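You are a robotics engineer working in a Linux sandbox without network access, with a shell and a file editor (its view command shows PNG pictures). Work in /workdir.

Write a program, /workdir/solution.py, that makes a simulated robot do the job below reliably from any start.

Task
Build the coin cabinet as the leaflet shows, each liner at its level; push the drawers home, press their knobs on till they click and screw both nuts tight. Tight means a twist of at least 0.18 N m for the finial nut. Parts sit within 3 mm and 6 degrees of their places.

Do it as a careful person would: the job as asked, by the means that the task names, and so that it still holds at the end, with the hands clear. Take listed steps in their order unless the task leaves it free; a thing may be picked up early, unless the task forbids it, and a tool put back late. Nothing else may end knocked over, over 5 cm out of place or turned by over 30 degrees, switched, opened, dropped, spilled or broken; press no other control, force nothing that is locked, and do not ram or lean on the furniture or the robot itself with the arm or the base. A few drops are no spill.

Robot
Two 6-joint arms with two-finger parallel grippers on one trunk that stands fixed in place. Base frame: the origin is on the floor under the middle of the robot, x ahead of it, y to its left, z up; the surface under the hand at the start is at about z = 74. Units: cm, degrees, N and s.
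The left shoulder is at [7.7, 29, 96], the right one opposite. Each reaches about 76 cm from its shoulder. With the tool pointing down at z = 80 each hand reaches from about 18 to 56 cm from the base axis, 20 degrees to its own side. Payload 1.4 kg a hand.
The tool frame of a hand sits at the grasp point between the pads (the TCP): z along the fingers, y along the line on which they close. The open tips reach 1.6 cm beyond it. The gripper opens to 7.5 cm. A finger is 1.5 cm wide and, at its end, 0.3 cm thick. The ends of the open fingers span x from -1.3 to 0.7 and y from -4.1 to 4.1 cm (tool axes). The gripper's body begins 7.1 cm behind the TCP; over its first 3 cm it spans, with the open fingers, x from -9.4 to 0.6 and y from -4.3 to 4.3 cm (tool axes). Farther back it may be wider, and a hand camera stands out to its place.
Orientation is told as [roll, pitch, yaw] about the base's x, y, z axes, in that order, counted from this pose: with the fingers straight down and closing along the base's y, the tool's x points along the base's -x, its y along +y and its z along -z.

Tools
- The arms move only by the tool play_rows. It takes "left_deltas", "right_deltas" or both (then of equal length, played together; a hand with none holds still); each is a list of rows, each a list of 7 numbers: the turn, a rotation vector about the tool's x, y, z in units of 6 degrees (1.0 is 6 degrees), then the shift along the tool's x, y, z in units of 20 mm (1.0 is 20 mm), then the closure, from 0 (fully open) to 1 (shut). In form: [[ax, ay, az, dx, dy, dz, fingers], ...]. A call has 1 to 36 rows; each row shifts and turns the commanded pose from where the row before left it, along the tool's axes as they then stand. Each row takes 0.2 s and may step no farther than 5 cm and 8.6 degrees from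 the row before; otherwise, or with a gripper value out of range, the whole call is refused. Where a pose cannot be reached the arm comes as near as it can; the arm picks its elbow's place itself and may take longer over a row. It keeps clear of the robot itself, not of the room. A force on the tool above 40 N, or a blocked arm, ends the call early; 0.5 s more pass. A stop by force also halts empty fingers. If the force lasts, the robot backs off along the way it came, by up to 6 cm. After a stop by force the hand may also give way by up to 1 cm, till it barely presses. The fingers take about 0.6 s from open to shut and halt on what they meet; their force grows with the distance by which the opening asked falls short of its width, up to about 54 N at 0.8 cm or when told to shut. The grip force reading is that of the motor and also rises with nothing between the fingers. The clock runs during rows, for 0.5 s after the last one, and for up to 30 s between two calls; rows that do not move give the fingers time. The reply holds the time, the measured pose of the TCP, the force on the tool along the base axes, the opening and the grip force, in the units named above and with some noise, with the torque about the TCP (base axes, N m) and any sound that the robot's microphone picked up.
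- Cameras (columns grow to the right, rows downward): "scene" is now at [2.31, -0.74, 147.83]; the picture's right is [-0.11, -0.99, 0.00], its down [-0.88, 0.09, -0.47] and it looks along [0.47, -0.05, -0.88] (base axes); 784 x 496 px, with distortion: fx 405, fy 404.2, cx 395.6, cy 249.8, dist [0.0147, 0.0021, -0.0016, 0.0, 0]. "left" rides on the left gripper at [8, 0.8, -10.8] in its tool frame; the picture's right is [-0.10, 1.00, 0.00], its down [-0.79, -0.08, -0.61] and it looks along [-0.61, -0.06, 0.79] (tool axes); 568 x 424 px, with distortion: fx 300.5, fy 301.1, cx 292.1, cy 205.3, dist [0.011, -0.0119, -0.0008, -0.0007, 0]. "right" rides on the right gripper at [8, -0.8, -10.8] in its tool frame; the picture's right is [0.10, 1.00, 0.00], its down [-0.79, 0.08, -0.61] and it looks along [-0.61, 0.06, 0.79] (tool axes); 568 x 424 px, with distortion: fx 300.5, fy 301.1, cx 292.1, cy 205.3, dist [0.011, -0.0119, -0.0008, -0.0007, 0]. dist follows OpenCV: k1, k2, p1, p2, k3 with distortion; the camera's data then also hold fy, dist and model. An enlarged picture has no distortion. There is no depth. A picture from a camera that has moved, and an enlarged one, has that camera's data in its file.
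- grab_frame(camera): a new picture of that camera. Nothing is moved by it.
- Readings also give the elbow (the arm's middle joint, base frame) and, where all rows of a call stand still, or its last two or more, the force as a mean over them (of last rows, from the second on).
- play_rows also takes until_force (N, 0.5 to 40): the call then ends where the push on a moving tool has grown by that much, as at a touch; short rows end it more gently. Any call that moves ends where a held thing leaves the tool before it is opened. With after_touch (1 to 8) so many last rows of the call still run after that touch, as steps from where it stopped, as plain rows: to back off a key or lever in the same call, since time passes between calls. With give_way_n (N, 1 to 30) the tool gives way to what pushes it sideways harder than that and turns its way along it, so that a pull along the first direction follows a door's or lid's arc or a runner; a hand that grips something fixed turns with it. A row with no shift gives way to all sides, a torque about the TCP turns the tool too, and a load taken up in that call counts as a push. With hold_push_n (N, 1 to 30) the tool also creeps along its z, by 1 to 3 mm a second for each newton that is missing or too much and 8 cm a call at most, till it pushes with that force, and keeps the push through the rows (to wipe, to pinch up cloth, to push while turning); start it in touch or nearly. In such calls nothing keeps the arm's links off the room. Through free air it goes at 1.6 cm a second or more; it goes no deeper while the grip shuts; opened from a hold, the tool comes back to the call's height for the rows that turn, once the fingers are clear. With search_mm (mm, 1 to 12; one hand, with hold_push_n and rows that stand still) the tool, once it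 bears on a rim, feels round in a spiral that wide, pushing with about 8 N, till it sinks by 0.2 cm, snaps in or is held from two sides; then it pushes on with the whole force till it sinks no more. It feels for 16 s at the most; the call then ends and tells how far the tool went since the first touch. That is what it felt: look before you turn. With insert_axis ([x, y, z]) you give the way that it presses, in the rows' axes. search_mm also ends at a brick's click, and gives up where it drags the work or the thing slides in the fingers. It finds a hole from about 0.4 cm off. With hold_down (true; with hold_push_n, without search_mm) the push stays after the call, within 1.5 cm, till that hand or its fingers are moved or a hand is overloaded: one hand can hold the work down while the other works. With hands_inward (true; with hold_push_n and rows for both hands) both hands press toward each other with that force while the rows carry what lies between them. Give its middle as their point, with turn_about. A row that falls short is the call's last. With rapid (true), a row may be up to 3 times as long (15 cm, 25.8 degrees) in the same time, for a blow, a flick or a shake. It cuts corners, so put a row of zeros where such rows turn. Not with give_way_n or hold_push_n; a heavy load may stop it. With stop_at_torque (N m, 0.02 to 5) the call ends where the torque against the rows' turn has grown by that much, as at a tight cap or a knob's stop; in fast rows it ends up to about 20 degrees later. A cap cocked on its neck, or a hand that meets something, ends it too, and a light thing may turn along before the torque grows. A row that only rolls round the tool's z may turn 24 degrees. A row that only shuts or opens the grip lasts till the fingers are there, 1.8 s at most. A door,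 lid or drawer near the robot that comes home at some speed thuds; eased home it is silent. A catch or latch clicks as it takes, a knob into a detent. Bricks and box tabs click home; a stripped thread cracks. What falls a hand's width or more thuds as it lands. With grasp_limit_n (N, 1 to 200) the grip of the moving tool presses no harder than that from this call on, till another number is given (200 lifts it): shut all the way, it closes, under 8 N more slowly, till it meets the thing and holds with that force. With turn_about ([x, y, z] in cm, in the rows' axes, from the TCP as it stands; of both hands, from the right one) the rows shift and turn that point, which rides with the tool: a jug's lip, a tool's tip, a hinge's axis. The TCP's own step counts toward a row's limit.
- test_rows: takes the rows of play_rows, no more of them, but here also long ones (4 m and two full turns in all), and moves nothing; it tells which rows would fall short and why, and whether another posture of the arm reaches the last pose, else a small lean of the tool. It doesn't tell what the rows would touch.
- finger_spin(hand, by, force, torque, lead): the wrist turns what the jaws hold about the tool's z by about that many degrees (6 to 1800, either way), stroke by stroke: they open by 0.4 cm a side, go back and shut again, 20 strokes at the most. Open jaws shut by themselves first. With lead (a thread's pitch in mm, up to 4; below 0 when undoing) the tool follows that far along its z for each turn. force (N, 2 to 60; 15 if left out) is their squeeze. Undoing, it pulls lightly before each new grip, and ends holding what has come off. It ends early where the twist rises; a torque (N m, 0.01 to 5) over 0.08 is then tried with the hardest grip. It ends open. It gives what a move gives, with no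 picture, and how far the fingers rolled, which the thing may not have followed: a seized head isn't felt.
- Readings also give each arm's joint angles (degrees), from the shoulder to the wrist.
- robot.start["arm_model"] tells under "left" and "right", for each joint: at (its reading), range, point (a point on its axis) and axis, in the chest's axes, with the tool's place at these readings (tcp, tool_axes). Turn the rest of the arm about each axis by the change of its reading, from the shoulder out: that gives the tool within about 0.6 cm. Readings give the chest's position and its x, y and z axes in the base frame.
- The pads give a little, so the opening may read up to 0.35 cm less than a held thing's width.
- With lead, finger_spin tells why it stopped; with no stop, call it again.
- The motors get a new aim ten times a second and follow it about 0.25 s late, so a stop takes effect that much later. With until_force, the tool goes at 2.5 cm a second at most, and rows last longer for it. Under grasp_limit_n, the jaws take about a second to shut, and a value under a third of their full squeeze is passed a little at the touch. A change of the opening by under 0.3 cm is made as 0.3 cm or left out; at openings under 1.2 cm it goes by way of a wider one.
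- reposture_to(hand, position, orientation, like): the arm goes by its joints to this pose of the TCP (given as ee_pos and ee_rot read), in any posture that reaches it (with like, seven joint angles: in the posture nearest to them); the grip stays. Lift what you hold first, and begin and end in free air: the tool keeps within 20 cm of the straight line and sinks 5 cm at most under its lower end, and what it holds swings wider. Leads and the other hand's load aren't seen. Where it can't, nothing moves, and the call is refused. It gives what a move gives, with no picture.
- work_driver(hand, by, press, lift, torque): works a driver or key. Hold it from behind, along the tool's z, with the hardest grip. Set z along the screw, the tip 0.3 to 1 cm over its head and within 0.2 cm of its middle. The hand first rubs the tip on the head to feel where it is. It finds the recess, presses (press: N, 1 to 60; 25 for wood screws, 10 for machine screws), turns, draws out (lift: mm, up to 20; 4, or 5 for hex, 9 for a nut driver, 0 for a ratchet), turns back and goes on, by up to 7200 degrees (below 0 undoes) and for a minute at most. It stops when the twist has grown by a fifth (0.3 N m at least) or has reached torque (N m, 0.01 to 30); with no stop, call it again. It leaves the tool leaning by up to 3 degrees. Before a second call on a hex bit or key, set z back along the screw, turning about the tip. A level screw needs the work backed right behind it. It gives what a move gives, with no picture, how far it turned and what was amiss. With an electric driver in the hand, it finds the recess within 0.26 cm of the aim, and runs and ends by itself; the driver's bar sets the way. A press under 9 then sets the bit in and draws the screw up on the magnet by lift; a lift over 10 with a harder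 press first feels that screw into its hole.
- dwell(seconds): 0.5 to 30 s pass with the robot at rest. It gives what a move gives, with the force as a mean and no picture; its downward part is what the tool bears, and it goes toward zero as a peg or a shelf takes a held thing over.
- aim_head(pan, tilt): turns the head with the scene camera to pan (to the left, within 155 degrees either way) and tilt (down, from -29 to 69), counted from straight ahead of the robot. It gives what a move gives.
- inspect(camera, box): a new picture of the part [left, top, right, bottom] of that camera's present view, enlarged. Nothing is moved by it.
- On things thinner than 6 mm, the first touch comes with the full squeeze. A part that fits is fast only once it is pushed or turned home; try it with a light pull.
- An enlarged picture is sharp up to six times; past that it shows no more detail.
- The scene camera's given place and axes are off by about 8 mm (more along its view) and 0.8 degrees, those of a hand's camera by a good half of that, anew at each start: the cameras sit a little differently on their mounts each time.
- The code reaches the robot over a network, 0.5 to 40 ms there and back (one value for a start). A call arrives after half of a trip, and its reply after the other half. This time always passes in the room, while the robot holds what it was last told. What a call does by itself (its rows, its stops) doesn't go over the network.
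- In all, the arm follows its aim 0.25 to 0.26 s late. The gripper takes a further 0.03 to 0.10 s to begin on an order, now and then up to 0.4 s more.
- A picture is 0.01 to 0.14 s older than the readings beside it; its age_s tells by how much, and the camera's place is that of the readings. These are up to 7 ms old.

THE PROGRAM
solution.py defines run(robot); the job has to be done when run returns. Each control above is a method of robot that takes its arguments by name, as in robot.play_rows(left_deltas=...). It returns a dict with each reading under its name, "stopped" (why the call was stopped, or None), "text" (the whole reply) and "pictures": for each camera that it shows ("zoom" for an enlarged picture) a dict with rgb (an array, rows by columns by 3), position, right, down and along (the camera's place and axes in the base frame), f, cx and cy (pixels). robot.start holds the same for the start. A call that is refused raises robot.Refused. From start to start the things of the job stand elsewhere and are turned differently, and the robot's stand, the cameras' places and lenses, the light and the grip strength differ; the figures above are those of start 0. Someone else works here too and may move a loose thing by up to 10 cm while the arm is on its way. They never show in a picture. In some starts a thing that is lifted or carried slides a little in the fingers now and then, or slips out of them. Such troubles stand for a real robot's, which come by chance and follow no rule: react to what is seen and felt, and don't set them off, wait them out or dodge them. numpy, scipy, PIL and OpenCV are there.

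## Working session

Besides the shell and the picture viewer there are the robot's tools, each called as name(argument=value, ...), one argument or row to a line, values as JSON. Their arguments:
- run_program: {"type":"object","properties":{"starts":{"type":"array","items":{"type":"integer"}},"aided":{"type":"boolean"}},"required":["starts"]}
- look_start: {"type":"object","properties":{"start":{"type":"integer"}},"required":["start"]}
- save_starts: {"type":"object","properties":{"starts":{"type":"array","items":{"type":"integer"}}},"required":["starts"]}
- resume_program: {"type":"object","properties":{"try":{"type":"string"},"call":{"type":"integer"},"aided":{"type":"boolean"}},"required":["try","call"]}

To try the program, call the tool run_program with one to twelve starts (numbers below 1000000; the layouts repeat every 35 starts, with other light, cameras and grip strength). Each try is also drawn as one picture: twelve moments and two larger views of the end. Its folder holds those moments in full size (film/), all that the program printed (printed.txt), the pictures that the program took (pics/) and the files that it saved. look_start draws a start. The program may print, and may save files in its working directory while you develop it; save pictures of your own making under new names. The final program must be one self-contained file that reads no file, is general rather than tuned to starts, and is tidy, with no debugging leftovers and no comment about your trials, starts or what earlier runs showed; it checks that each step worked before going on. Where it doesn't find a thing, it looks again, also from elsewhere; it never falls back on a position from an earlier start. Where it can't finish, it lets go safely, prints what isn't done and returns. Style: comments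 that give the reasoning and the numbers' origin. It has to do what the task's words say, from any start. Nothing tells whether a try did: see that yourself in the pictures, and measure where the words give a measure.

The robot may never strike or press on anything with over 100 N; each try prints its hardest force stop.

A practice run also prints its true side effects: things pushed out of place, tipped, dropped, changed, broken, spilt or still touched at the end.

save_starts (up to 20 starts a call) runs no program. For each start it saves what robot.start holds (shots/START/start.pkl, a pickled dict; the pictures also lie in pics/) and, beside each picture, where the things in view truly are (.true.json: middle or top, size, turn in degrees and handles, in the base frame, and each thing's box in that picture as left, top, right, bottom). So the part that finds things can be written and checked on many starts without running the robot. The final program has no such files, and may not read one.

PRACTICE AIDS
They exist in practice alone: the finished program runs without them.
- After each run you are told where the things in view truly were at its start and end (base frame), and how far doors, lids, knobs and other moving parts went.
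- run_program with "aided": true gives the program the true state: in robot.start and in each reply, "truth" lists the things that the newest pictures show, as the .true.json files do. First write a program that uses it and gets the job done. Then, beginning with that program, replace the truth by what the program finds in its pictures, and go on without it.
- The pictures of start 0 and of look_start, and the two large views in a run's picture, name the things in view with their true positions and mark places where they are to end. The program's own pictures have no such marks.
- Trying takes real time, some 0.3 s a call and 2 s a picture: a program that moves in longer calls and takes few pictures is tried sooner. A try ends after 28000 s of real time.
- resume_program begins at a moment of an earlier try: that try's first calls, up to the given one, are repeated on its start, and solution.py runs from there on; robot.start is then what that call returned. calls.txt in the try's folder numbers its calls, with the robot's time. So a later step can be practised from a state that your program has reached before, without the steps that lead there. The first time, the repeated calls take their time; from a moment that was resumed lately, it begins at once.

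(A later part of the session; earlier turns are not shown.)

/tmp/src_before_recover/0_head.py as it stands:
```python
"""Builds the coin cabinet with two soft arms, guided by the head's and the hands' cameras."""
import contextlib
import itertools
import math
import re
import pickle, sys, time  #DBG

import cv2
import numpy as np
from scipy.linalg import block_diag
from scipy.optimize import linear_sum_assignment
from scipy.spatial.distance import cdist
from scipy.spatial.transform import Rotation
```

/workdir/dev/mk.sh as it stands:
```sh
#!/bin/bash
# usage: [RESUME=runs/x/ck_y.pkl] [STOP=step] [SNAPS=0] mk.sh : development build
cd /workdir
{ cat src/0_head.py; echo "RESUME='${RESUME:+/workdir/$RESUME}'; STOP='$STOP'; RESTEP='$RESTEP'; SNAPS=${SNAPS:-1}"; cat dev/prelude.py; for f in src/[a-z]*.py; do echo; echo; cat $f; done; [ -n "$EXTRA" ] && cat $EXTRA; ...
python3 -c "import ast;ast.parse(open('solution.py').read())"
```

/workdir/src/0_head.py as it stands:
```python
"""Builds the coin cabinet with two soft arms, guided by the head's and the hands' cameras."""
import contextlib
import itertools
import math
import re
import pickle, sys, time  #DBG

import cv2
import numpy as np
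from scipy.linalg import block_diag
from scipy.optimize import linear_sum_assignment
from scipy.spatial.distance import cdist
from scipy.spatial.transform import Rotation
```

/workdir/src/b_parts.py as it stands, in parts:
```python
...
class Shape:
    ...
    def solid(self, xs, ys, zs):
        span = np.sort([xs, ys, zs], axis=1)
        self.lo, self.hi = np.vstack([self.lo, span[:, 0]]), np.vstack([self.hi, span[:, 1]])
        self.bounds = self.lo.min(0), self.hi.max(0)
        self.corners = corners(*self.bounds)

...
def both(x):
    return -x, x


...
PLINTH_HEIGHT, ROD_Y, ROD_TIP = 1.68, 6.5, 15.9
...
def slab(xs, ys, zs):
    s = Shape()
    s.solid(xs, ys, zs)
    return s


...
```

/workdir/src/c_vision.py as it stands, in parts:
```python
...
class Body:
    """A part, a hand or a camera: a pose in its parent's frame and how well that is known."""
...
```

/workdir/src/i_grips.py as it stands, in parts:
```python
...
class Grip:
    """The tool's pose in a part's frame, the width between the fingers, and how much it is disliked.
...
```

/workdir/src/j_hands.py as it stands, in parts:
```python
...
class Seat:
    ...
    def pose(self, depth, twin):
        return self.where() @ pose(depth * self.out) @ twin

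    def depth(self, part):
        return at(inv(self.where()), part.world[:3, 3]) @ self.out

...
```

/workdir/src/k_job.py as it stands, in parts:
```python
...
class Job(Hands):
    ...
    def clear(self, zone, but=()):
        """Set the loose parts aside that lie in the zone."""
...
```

View /workdir/v/a.jpg

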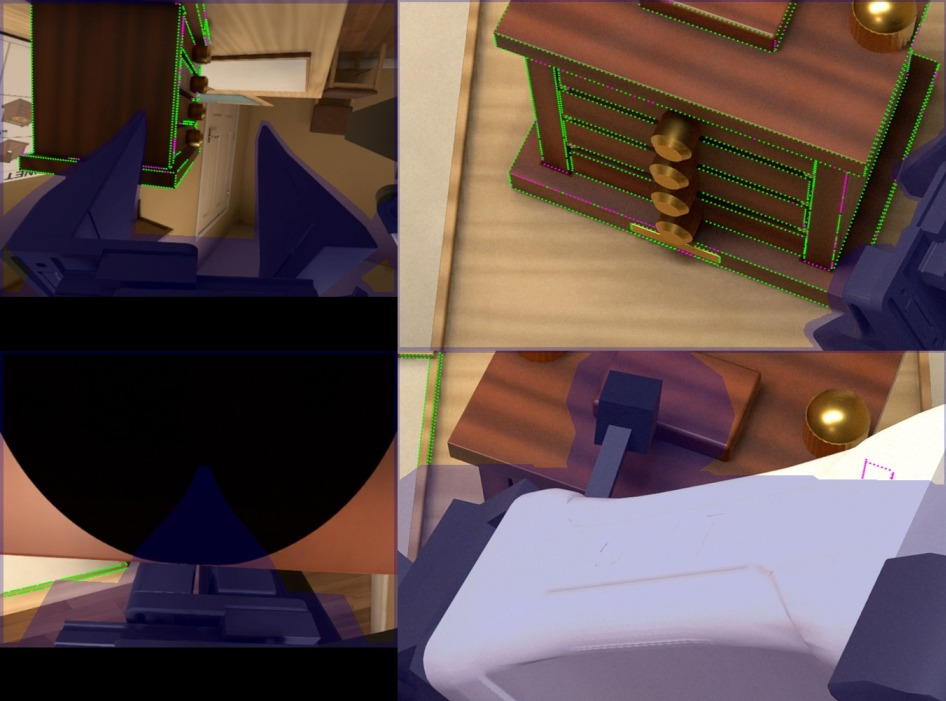

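View /workdir/runs/039_start0/film.png

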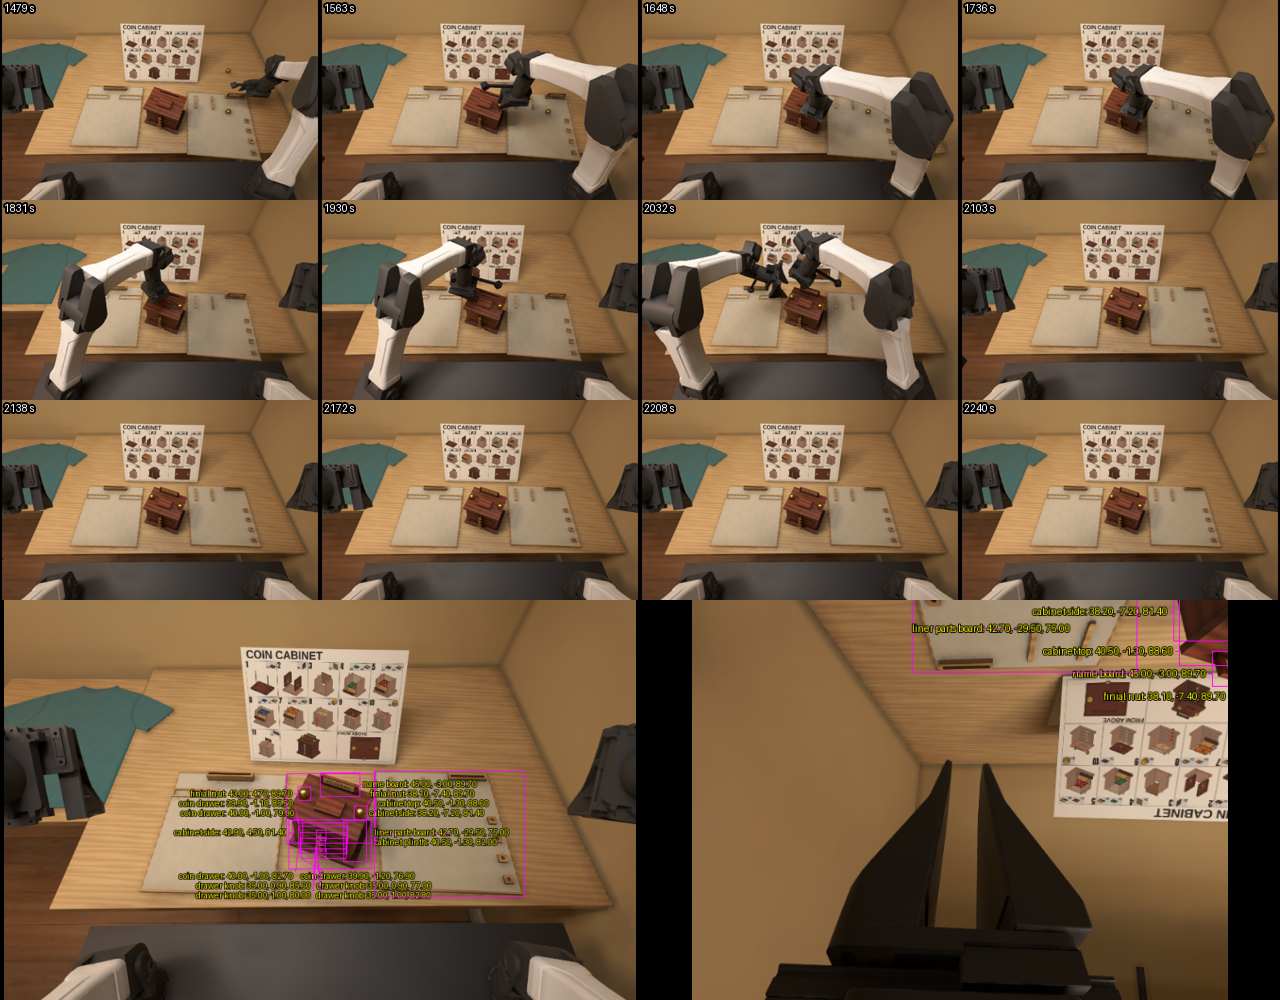

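```bash
cd /workdir; dev/pa <<'E'
@@ i_
<<<<
        grips.append(Grip(pose(-foremost, R), 0, abs(heading) / 40 + 0.3 * (roll % 180 > 0)))
====
        # The hand's camera should be in front of the face, to see it.
        blind = R[0] @ (8, 0, -10.8) - foremost[0] > -2
        grips.append(Grip(pose(-foremost, R), 0, abs(heading) / 40 + 0.3 * (roll % 180 > 0) + 2 * blind))
>>>>
@@ k_
<<<<
            if seat.depth(drawer) < 0.15 and (knob is None or knob.clicked):
====
            # 0.3 cm are allowed; the cameras are good to 0.1 cm.
            if seat.depth(drawer) < (0.2 if knob else 0.14) and (knob is None or knob.clicked):
>>>>
<<<<
        self.clear(Body('site', slab(both(7.6), both(9.5), (0, 15)), site))
====
        # The lowest drawer will need the room in front.
        zone = slab(both(7.6), both(9.5), (0, 15))
        zone.solid((-17, 0), both(6.3), (PLINTH_HEIGHT, 15))
        self.clear(Body('site', zone, site))
>>>>
E
df -h /workdir | tail -1; du -sh runs/039_start0 runs/026_start0 runs; nproc; free -g | head -2; dev/mk.sh
```

```text
/dev/vda        252G  3.0G   79G   4% /
74M	runs/039_start0
95M	runs/026_start0
1.1G	runs
2
               total        used        free      shared  buff/cache   available
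Mem:               3           0           3           0           0           3
```

run_program(
  starts=[1,2,3,4,5,6],
)

```text
start 1: the program ran to its end; ended at 666 s after 564 calls; force stops 2, the hardest at 54 N; side effects: none; picture: runs/040_start1/film.png
truly, at the start (base frame, cm): cabinet plinth middle [58.1, -1.8, 82.0], turned -89.0 degrees; cabinet side middle [58.2, 36.0, 80.8], turned 180.0 degrees; cabinet side middle [58.2, 18.0, 80.8], turned -180.0 degrees; cabinet back middle [63.7, 27.0, 80.5], turned -90.0 degrees; coin drawer middle [37.3, 34.5, 75.9], turned -90.0 degrees; dime liner middle [46.2, -22.1, 75.7], turned 94.0 degrees; coin drawer middle [37.3, 19.5, 75.9], turned -90.0 degrees; cent liner middle [36.3, -19.7, 75.7], turned -90.0 degrees; coin drawer middle [49.7, 34.5, 75.9], turned -90.0 degrees; nickel liner middle [46.6, -34.8, 75.7], turned 93.0 degrees; coin drawer middle [49.7, 19.5, 75.9], turned -90.0 degrees; quarter liner middle [35.0, -34.3, 75.7], turned -107.0 degrees; cabinet top middle [59.3, -22.3, 76.8], turned -90.0 degrees; name board middle [63.7, -39.0, 76.8], turned -90.0 degrees; drawer knob middle [34.5, -42.7, 76.1], turned -90.0 degrees; drawer knob middle [39.7, -42.7, 76.1], turned -90.0 degrees
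truly, at the end (base frame, cm): cabinet plinth middle [40.6, -1.4, 82.0], turned -112.0 degrees; cabinet side middle [43.1, 4.4, 81.4], turned -112.0 degrees; cabinet side middle [38.3, -7.2, 81.4], turned 67.0 degrees; cabinet back middle [45.1, -3.3, 81.5], turned -112.0 degrees; coin drawer middle [37.3, 34.7, 75.9], turned -92.0 degrees; dime liner middle [40.2, -1.0, 77.1], turned 68.0 degrees; coin drawer middle [40.1, -1.0, 76.9], turned -112.0 degrees; cent liner middle [36.3, -19.7, 75.7], turned -90.0 degrees; coin drawer middle [49.7, 34.3, 75.9], turned -92.0 degrees; nickel liner middle [46.6, -34.8, 75.7], turned 93.0 degrees; coin drawer middle [49.1, 19.2, 75.9], turned -92.0 degrees; quarter liner middle [35.0, -34.3, 75.7], turned -108.0 degrees; cabinet top middle [59.3, -22.3, 76.8], turned -90.0 degrees; name board middle [63.7, -39.0, 76.8], turned -90.0 degrees; drawer knob middle [34.5, -42.7, 76.1], turned -90.0 degrees; drawer knob middle [39.7, -42.7, 76.1], turned -90.0 degrees
push 1: the left arm stopped in row 3 (left hand): the force on the tool passed its limit at 52 N (the readings are from after the stop); the commanded pose is now the measured one
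push 1: the left arm stopped in row 4 (left hand): the force on the tool passed its limit at 54 N (the readings are from after the stop); the commanded pose is now the measured one
push 1: the drawer 1 is not seen
push 1: the drawer 1 is not seen
push 1: the drawer 1 is not seen
not done: push 1

start 2: the program ran to its end; ended at 676 s after 580 calls; force stops 0; side effects: none; picture: runs/040_start2/film.png
truly, at the start (base frame, cm): cabinet plinth middle [39.9, 14.0, 82.0], turned -93.0 degrees; cabinet side middle [43.2, 51.0, 80.8], turned 180.0 degrees; cabinet side middle [43.2, 33.0, 80.8], turned -180.0 degrees; cabinet back middle [48.7, 42.0, 80.5], turned -90.0 degrees; coin drawer middle [22.3, 49.5, 75.9], turned -90.0 degrees; dime liner middle [32.1, -4.7, 75.7], turned -90.0 degrees; coin drawer middle [22.3, 34.5, 75.9], turned -90.0 degrees; cent liner middle [21.0, -3.6, 75.7], turned 6.0 degrees; coin drawer middle [34.7, 49.5, 75.9], turned -90.0 degrees; nickel liner middle [32.1, -17.7, 75.7], turned -90.0 degrees; coin drawer middle [34.7, 34.5, 75.9], turned -90.0 degrees; quarter liner middle [21.3, -17.7, 75.7], turned -90.0 degrees; cabinet top middle [44.3, -7.3, 76.8], turned -90.0 degrees; name board middle [48.7, -24.0, 76.8], turned -90.0 degrees; drawer knob middle [19.5, -27.7, 76.1], turned -90.0 degrees; drawer knob middle [33.6, -26.1, 75.8], turned 126.0 degrees
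truly, at the end (base frame, cm): cabinet plinth middle [39.8, 13.7, 82.0], turned -99.0 degrees; cabinet side middle [40.8, 19.9, 81.4], turned -99.0 degrees; cabinet side middle [38.8, 7.5, 81.4], turned 81.0 degrees; cabinet back middle [44.5, 13.0, 81.5], turned 81.0 degrees; coin drawer middle [22.2, 49.4, 75.9], turned -90.0 degrees; dime liner middle [39.2, 13.8, 77.1], turned 81.0 degrees; coin drawer middle [39.1, 13.8, 76.9], turned -99.0 degrees; cent liner middle [27.7, -5.9, 75.7], turned 7.0 degrees; coin drawer middle [34.6, 49.4, 75.9], turned -90.0 degrees; nickel liner middle [32.1, -17.7, 75.7], turned -90.0 degrees; coin drawer middle [34.6, 34.4, 75.9], turned -90.0 degrees; quarter liner middle [21.3, -17.7, 75.7], turned -90.0 degrees; cabinet top middle [44.3, -7.3, 76.8], turned -90.0 degrees; name board middle [48.7, -24.0, 76.8], turned -90.0 degrees; drawer knob middle [19.5, -27.7, 76.1], turned -90.0 degrees; drawer knob middle [33.6, -26.1, 75.8], turned 129.0 degrees
drawer 1: the fingers missed the drawer 1
liner 2: the red liner is not where it was
liner 2: the red liner is not where it was
liner 2: the red liner is not where it was
liner 2: the red liner is not where it was
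liner 2: the red liner is not where it was
not done: liner 2

start 3: the program ran to its end; ended at 1643 s after 1312 calls; force stops 6, the hardest at 62 N; side effects: cc knob3 is still touched; picture: runs/040_start3/film.png
truly, at the start (base frame, cm): cabinet plinth middle [52.6, -1.6, 82.0], turned -84.0 degrees; cabinet side middle [53.2, 36.0, 80.8], turned 180.0 degrees; cabinet side middle [53.2, 18.0, 80.8], turned -180.0 degrees; cabinet back middle [58.7, 27.0, 80.5], turned -90.0 degrees; coin drawer middle [32.3, 34.5, 75.9], turned -90.0 degrees; dime liner middle [42.1, -19.7, 75.7], turned -90.0 degrees; coin drawer middle [32.3, 19.5, 75.9], turned -90.0 degrees; cent liner middle [28.0, -14.9, 75.7], turned -6.0 degrees; coin drawer middle [44.7, 34.5, 75.9], turned -90.0 degrees; nickel liner middle [42.1, -32.7, 75.7], turned -90.0 degrees; coin drawer middle [44.7, 19.5, 75.9], turned -90.0 degrees; quarter liner middle [31.3, -32.7, 75.7], turned -90.0 degrees; cabinet top middle [54.3, -22.3, 76.8], turned -90.0 degrees; name board middle [58.7, -39.0, 76.8], turned -90.0 degrees; drawer knob middle [29.5, -42.7, 76.1], turned -90.0 degrees; drawer knob middle [35.7, -40.3, 75.7], turned 171.0 degrees
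truly, at the end (base frame, cm): cabinet plinth middle [45.0, 2.7, 82.0], turned -119.0 degrees; cabinet side middle [48.0, 8.1, 81.4], turned -119.0 degrees; cabinet side middle [42.0, -2.8, 81.4], turned 61.0 degrees; cabinet back middle [49.2, 0.4, 81.5], turned -119.0 degrees; coin drawer middle [44.4, 3.0, 79.9], turned -119.0 degrees; dime liner middle [44.6, 2.9, 77.1], turned -119.0 degrees; coin drawer middle [44.4, 3.0, 76.9], turned -119.0 degrees; cent liner middle [44.5, 3.0, 80.1], turned 61.0 degrees; coin drawer middle [44.3, 3.1, 85.5], turned -119.0 degrees; nickel liner middle [44.5, 3.0, 82.9], turned 61.0 degrees; coin drawer middle [44.4, 3.0, 82.7], turned -119.0 degrees; quarter liner middle [44.4, 3.1, 85.7], turned -119.0 degrees; cabinet top middle [54.3, -22.3, 76.8], turned -90.0 degrees; name board middle [58.7, -39.0, 76.8], turned -90.0 degrees; drawer knob middle [39.7, 5.6, 80.0], turned -119.0 degrees; drawer knob middle [39.7, 5.6, 82.8], turned 61.0 degrees
knob 1: the knob 2 is not seen in its place
knob 4: the right arm stopped in row 27 (right hand): the force on the tool passed its limit at 49 N (the readings are from after the stop); the commanded pose is now the measured one
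knob 4: the right arm stopped in row 15 (right hand): the force on the tool passed its limit at 58 N (the readings are from after the stop); the commanded pose is now the measured one
knob 4: the right arm stopped in row 4 (right hand): the force on the tool passed its limit at 56 N (the readings are from after the stop); the commanded pose is now the measured one
knob 4: the right arm stopped in row 4 (right hand): the force on the tool passed its limit at 62 N (the readings are from after the stop); the commanded pose is now the measured one
knob 4: the right arm stopped in row 4 (right hand): the force on the tool passed its limit at 55 N (the readings are from after the stop); the commanded pose is now the measured one
not done: knob 4

start 4: the program ran to its end; ended at 104 s after 178 calls; force stops 0; side effects: none; picture: runs/040_start4/film.png
truly, at the start (base frame, cm): cabinet plinth middle [49.1, 15.3, 82.0], turned -89.0 degrees; cabinet side middle [53.2, 51.0, 80.8], turned -180.0 degrees; cabinet side middle [53.2, 33.0, 80.8], turned -180.0 degrees; cabinet back middle [58.7, 42.0, 80.5], turned -90.0 degrees; coin drawer middle [32.3, 49.5, 75.9], turned -90.0 degrees; dime liner middle [42.1, -4.7, 75.7], turned -90.0 degrees; coin drawer middle [32.3, 34.5, 75.9], turned -90.0 degrees; cent liner middle [31.6, -0.6, 75.7], turned -75.0 degrees; coin drawer middle [44.7, 49.5, 75.9], turned -90.0 degrees; nickel liner middle [42.1, -17.7, 75.7], turned -90.0 degrees; coin drawer middle [44.7, 34.5, 75.9], turned -90.0 degrees; quarter liner middle [30.2, -17.4, 75.7], turned 24.0 degrees; cabinet top middle [54.3, -7.3, 76.8], turned -90.0 degrees; name board middle [58.7, -24.0, 76.8], turned -90.0 degrees; drawer knob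 middle [29.5, -27.7, 76.1], turned -90.0 degrees; drawer knob middle [34.7, -27.7, 76.1], turned -90.0 degrees
truly, at the end (base frame, cm): cabinet plinth middle [49.1, 15.3, 82.0], turned -89.0 degrees; cabinet side middle [53.2, 51.0, 80.8], turned -180.0 degrees; cabinet side middle [53.2, 33.0, 80.8], turned -180.0 degrees; cabinet back middle [58.7, 42.0, 80.5], turned -90.0 degrees; coin drawer middle [32.3, 49.5, 75.9], turned -90.0 degrees; dime liner middle [42.1, -4.7, 75.7], turned -90.0 degrees; coin drawer middle [32.3, 34.5, 75.9], turned -90.0 degrees; cent liner middle [31.6, -0.6, 75.7], turned -75.0 degrees; coin drawer middle [44.7, 49.5, 75.9], turned -90.0 degrees; nickel liner middle [42.1, -17.7, 75.7], turned -90.0 degrees; coin drawer middle [44.7, 34.5, 75.9], turned -90.0 degrees; quarter liner middle [30.2, -17.4, 75.7], turned 24.0 degrees; cabinet top middle [54.3, -7.3, 76.8], turned -90.0 degrees; name board middle [58.7, -24.0, 76.8], turned -90.0 degrees; drawer knob middle [29.5, -27.7, 76.1], turned -90.0 degrees; drawer knob middle [34.7, -27.7, 76.1], turned -90.0 degrees
survey: the right arm cannot reach there
survey: the right arm cannot reach there
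survey: the right arm cannot reach there
survey: the right arm cannot reach there
survey: the right arm cannot reach there
not done: survey

start 5: the program ran to its end; ended at 73 s after 153 calls; force stops 0; side effects: none; picture: runs/040_start5/film.png
truly, at the start (base frame, cm): cabinet plinth middle [52.7, -3.8, 82.0], turned -88.0 degrees; cabinet side middle [53.2, 31.0, 80.8], turned -180.0 degrees; cabinet side middle [53.2, 13.0, 80.8], turned -180.0 degrees; cabinet back middle [58.7, 22.0, 80.5], turned -90.0 degrees; coin drawer middle [32.3, 29.5, 75.9], turned -90.0 degrees; dime liner middle [42.1, -24.7, 75.7], turned -90.0 degrees; coin drawer middle [32.3, 14.5, 75.9], turned -90.0 degrees; cent liner middle [31.3, -24.7, 75.7], turned -90.0 degrees; coin drawer middle [44.7, 29.5, 75.9], turned -90.0 degrees; nickel liner middle [42.1, -37.7, 75.7], turned -90.0 degrees; coin drawer middle [44.7, 14.5, 75.9], turned -90.0 degrees; quarter liner middle [31.3, -37.7, 75.7], turned -90.0 degrees; cabinet top middle [54.3, -27.3, 76.8], turned -90.0 degrees; name board middle [58.7, -44.0, 76.8], turned -90.0 degrees; drawer knob middle [54.4, -43.9, 75.7], turned 140.0 degrees; drawer knob middle [49.9, -44.3, 75.7], turned -69.0 degrees
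truly, at the end (base frame, cm): cabinet plinth middle [52.7, -3.8, 82.0], turned -88.0 degrees; cabinet side middle [53.2, 31.0, 80.8], turned -180.0 degrees; cabinet side middle [53.2, 13.0, 80.8], turned -180.0 degrees; cabinet back middle [58.7, 22.0, 80.5], turned -90.0 degrees; coin drawer middle [32.3, 29.5, 75.9], turned -90.0 degrees; dime liner middle [42.1, -24.7, 75.7], turned -90.0 degrees; coin drawer middle [32.3, 14.5, 75.9], turned -90.0 degrees; cent liner middle [31.3, -24.7, 75.7], turned -90.0 degrees; coin drawer middle [44.7, 29.5, 75.9], turned -90.0 degrees; nickel liner middle [42.1, -37.7, 75.7], turned -90.0 degrees; coin drawer middle [44.7, 14.5, 75.9], turned -90.0 degrees; quarter liner middle [31.3, -37.7, 75.7], turned -90.0 degrees; cabinet top middle [54.3, -27.3, 76.8], turned -90.0 degrees; name board middle [58.7, -44.0, 76.8], turned -90.0 degrees; drawer knob middle [54.4, -43.9, 75.7], turned 140.0 degrees; drawer knob middle [49.9, -44.3, 75.7], turned -69.0 degrees
survey: the left arm cannot reach there
survey: the left arm cannot reach there
survey: the left arm cannot reach there
survey: the left arm cannot reach there
survey: the left arm cannot reach there
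not done: survey

start 6: the program ran to its end; ended at 113 s after 178 calls; force stops 0; side effects: none; picture: runs/040_start6/film.png
truly, at the start (base frame, cm): cabinet plinth middle [51.8, 9.2, 82.0], turned -95.0 degrees; cabinet side middle [53.2, 46.0, 80.8], turned -180.0 degrees; cabinet side middle [53.2, 28.0, 80.8], turned -180.0 degrees; cabinet back middle [58.7, 37.0, 80.5], turned -90.0 degrees; coin drawer middle [32.3, 44.5, 75.9], turned -90.0 degrees; dime liner middle [41.7, -8.8, 75.7], turned -88.0 degrees; coin drawer middle [32.3, 29.5, 75.9], turned -90.0 degrees; cent liner middle [30.9, -9.2, 75.7], turned -88.0 degrees; coin drawer middle [44.7, 44.5, 75.9], turned -90.0 degrees; nickel liner middle [42.2, -21.8, 75.7], turned -88.0 degrees; coin drawer middle [44.7, 29.5, 75.9], turned -90.0 degrees; quarter liner middle [31.4, -22.2, 75.7], turned -88.0 degrees; cabinet top middle [54.0, -11.0, 76.8], turned -88.0 degrees; name board middle [59.0, -27.5, 76.8], turned -88.0 degrees; drawer knob middle [32.5, -32.0, 75.7], turned -7.0 degrees; drawer knob middle [35.1, -32.0, 76.1], turned -88.0 degrees
truly, at the end (base frame, cm): cabinet plinth middle [51.8, 9.2, 82.0], turned -95.0 degrees; cabinet side middle [53.2, 46.0, 80.8], turned -180.0 degrees; cabinet side middle [53.2, 28.0, 80.8], turned -180.0 degrees; cabinet back middle [58.7, 37.0, 80.5], turned -90.0 degrees; coin drawer middle [32.3, 44.5, 75.9], turned -90.0 degrees; dime liner middle [41.7, -8.8, 75.7], turned -88.0 degrees; coin drawer middle [32.3, 29.5, 75.9], turned -90.0 degrees; cent liner middle [30.9, -9.2, 75.7], turned -88.0 degrees; coin drawer middle [44.7, 44.5, 75.9], turned -90.0 degrees; nickel liner middle [42.2, -21.8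, 75.7], turned -88.0 degrees; coin drawer middle [44.7, 29.5, 75.9], turned -90.0 degrees; quarter liner middle [31.4, -22.2, 75.7], turned -88.0 degrees; cabinet top middle [54.0, -11.0, 76.8], turned -88.0 degrees; name board middle [59.0, -27.5, 76.8], turned -88.0 degrees; drawer knob middle [32.5, -32.0, 75.7], turned -7.0 degrees; drawer knob middle [35.1, -32.0, 76.1], turned -88.0 degrees
survey: the right arm cannot reach there
survey: the right arm cannot reach there
survey: the right arm cannot reach there
survey: the right arm cannot reach there
survey: the right arm cannot reach there
not done: survey
```

```bash
cd /workdir; ls; ls src dev; wc -l src/*; cat dev/mk.sh; cat dev/d.sh; ls runs | tail -20
```

```text
dev
mm.py
mont.py
pics
runs
shots
solution.py
src
start0
v
dev:
G.json
b1.py
b2.py
b3.py
b4.py
b5.py
b6.py
ck.py
d.sh
dry.sh
e0.py
e1.py
e2.py
e3.py
e4.py
e5.py
e6.py
ed.py
ex.py
f1.py
g1.py
g2.py
g3.py
geo.py
k1.py
k2.py
k3.py
l1.py
l2.py
lib.py
mk.sh
p1.py
p2.py
pa
prelude.py
s1.py
sh.py
t1.py
t2.py
world.py
x1.py
x2.py
x3.py

src:
0_head.py
a_math.py
b_parts.py
c_vision.py
d_kin.py
e_find.py
f_plan.py
g_arm.py
h_bench.py
i_grips.py
j_hands.py
k_job.py
y_run.py
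    13 src/0_head.py
    99 src/a_math.py
   223 src/b_parts.py
   299 src/c_vision.py
    64 src/d_kin.py
   184 src/e_find.py
   183 src/f_plan.py
   204 src/g_arm.py
   336 src/h_bench.py
   214 src/i_grips.py
   506 src/j_hands.py
   387 src/k_job.py
    21 src/y_run.py
  2733 total
#!/bin/bash
# usage: [RESUME=runs/x/ck_y.pkl] [STOP=step] [SNAPS=0] mk.sh : development build
cd /workdir
{ cat src/0_head.py; echo "RESUME='${RESUME:+/workdir/$RESUME}'; STOP='$STOP'; RESTEP='$RESTEP'; SNAPS=${SNAPS:-1}"; cat dev/prelude.py; for f in src/[a-z]*.py; do echo; echo; cat $f; done; [ -n "$EXTRA" ] && cat $EXTRA; } > solution.py
python3 -c "import ast;ast.parse(open('solution.py').read())"
#!/bin/bash
# show the debug log of the newest run (or of run $R) without the survey's lines
d=${R:-$(ls -d /workdir/runs/* | sort | tail -1)}; grep -v "spot \|brass \|^  File\|^    [a-z~^]" $d/dbg.txt | cut -c1-${W:-200}
026_start0
027_start0
028_start0
029_start0
030_start0
031_start0
032_start0
033_start0
034_start0
035_start0
036_start0
037_start0
038_start0
039_start0
040_start1
040_start2
040_start3
040_start4
040_start5
040_start6
```

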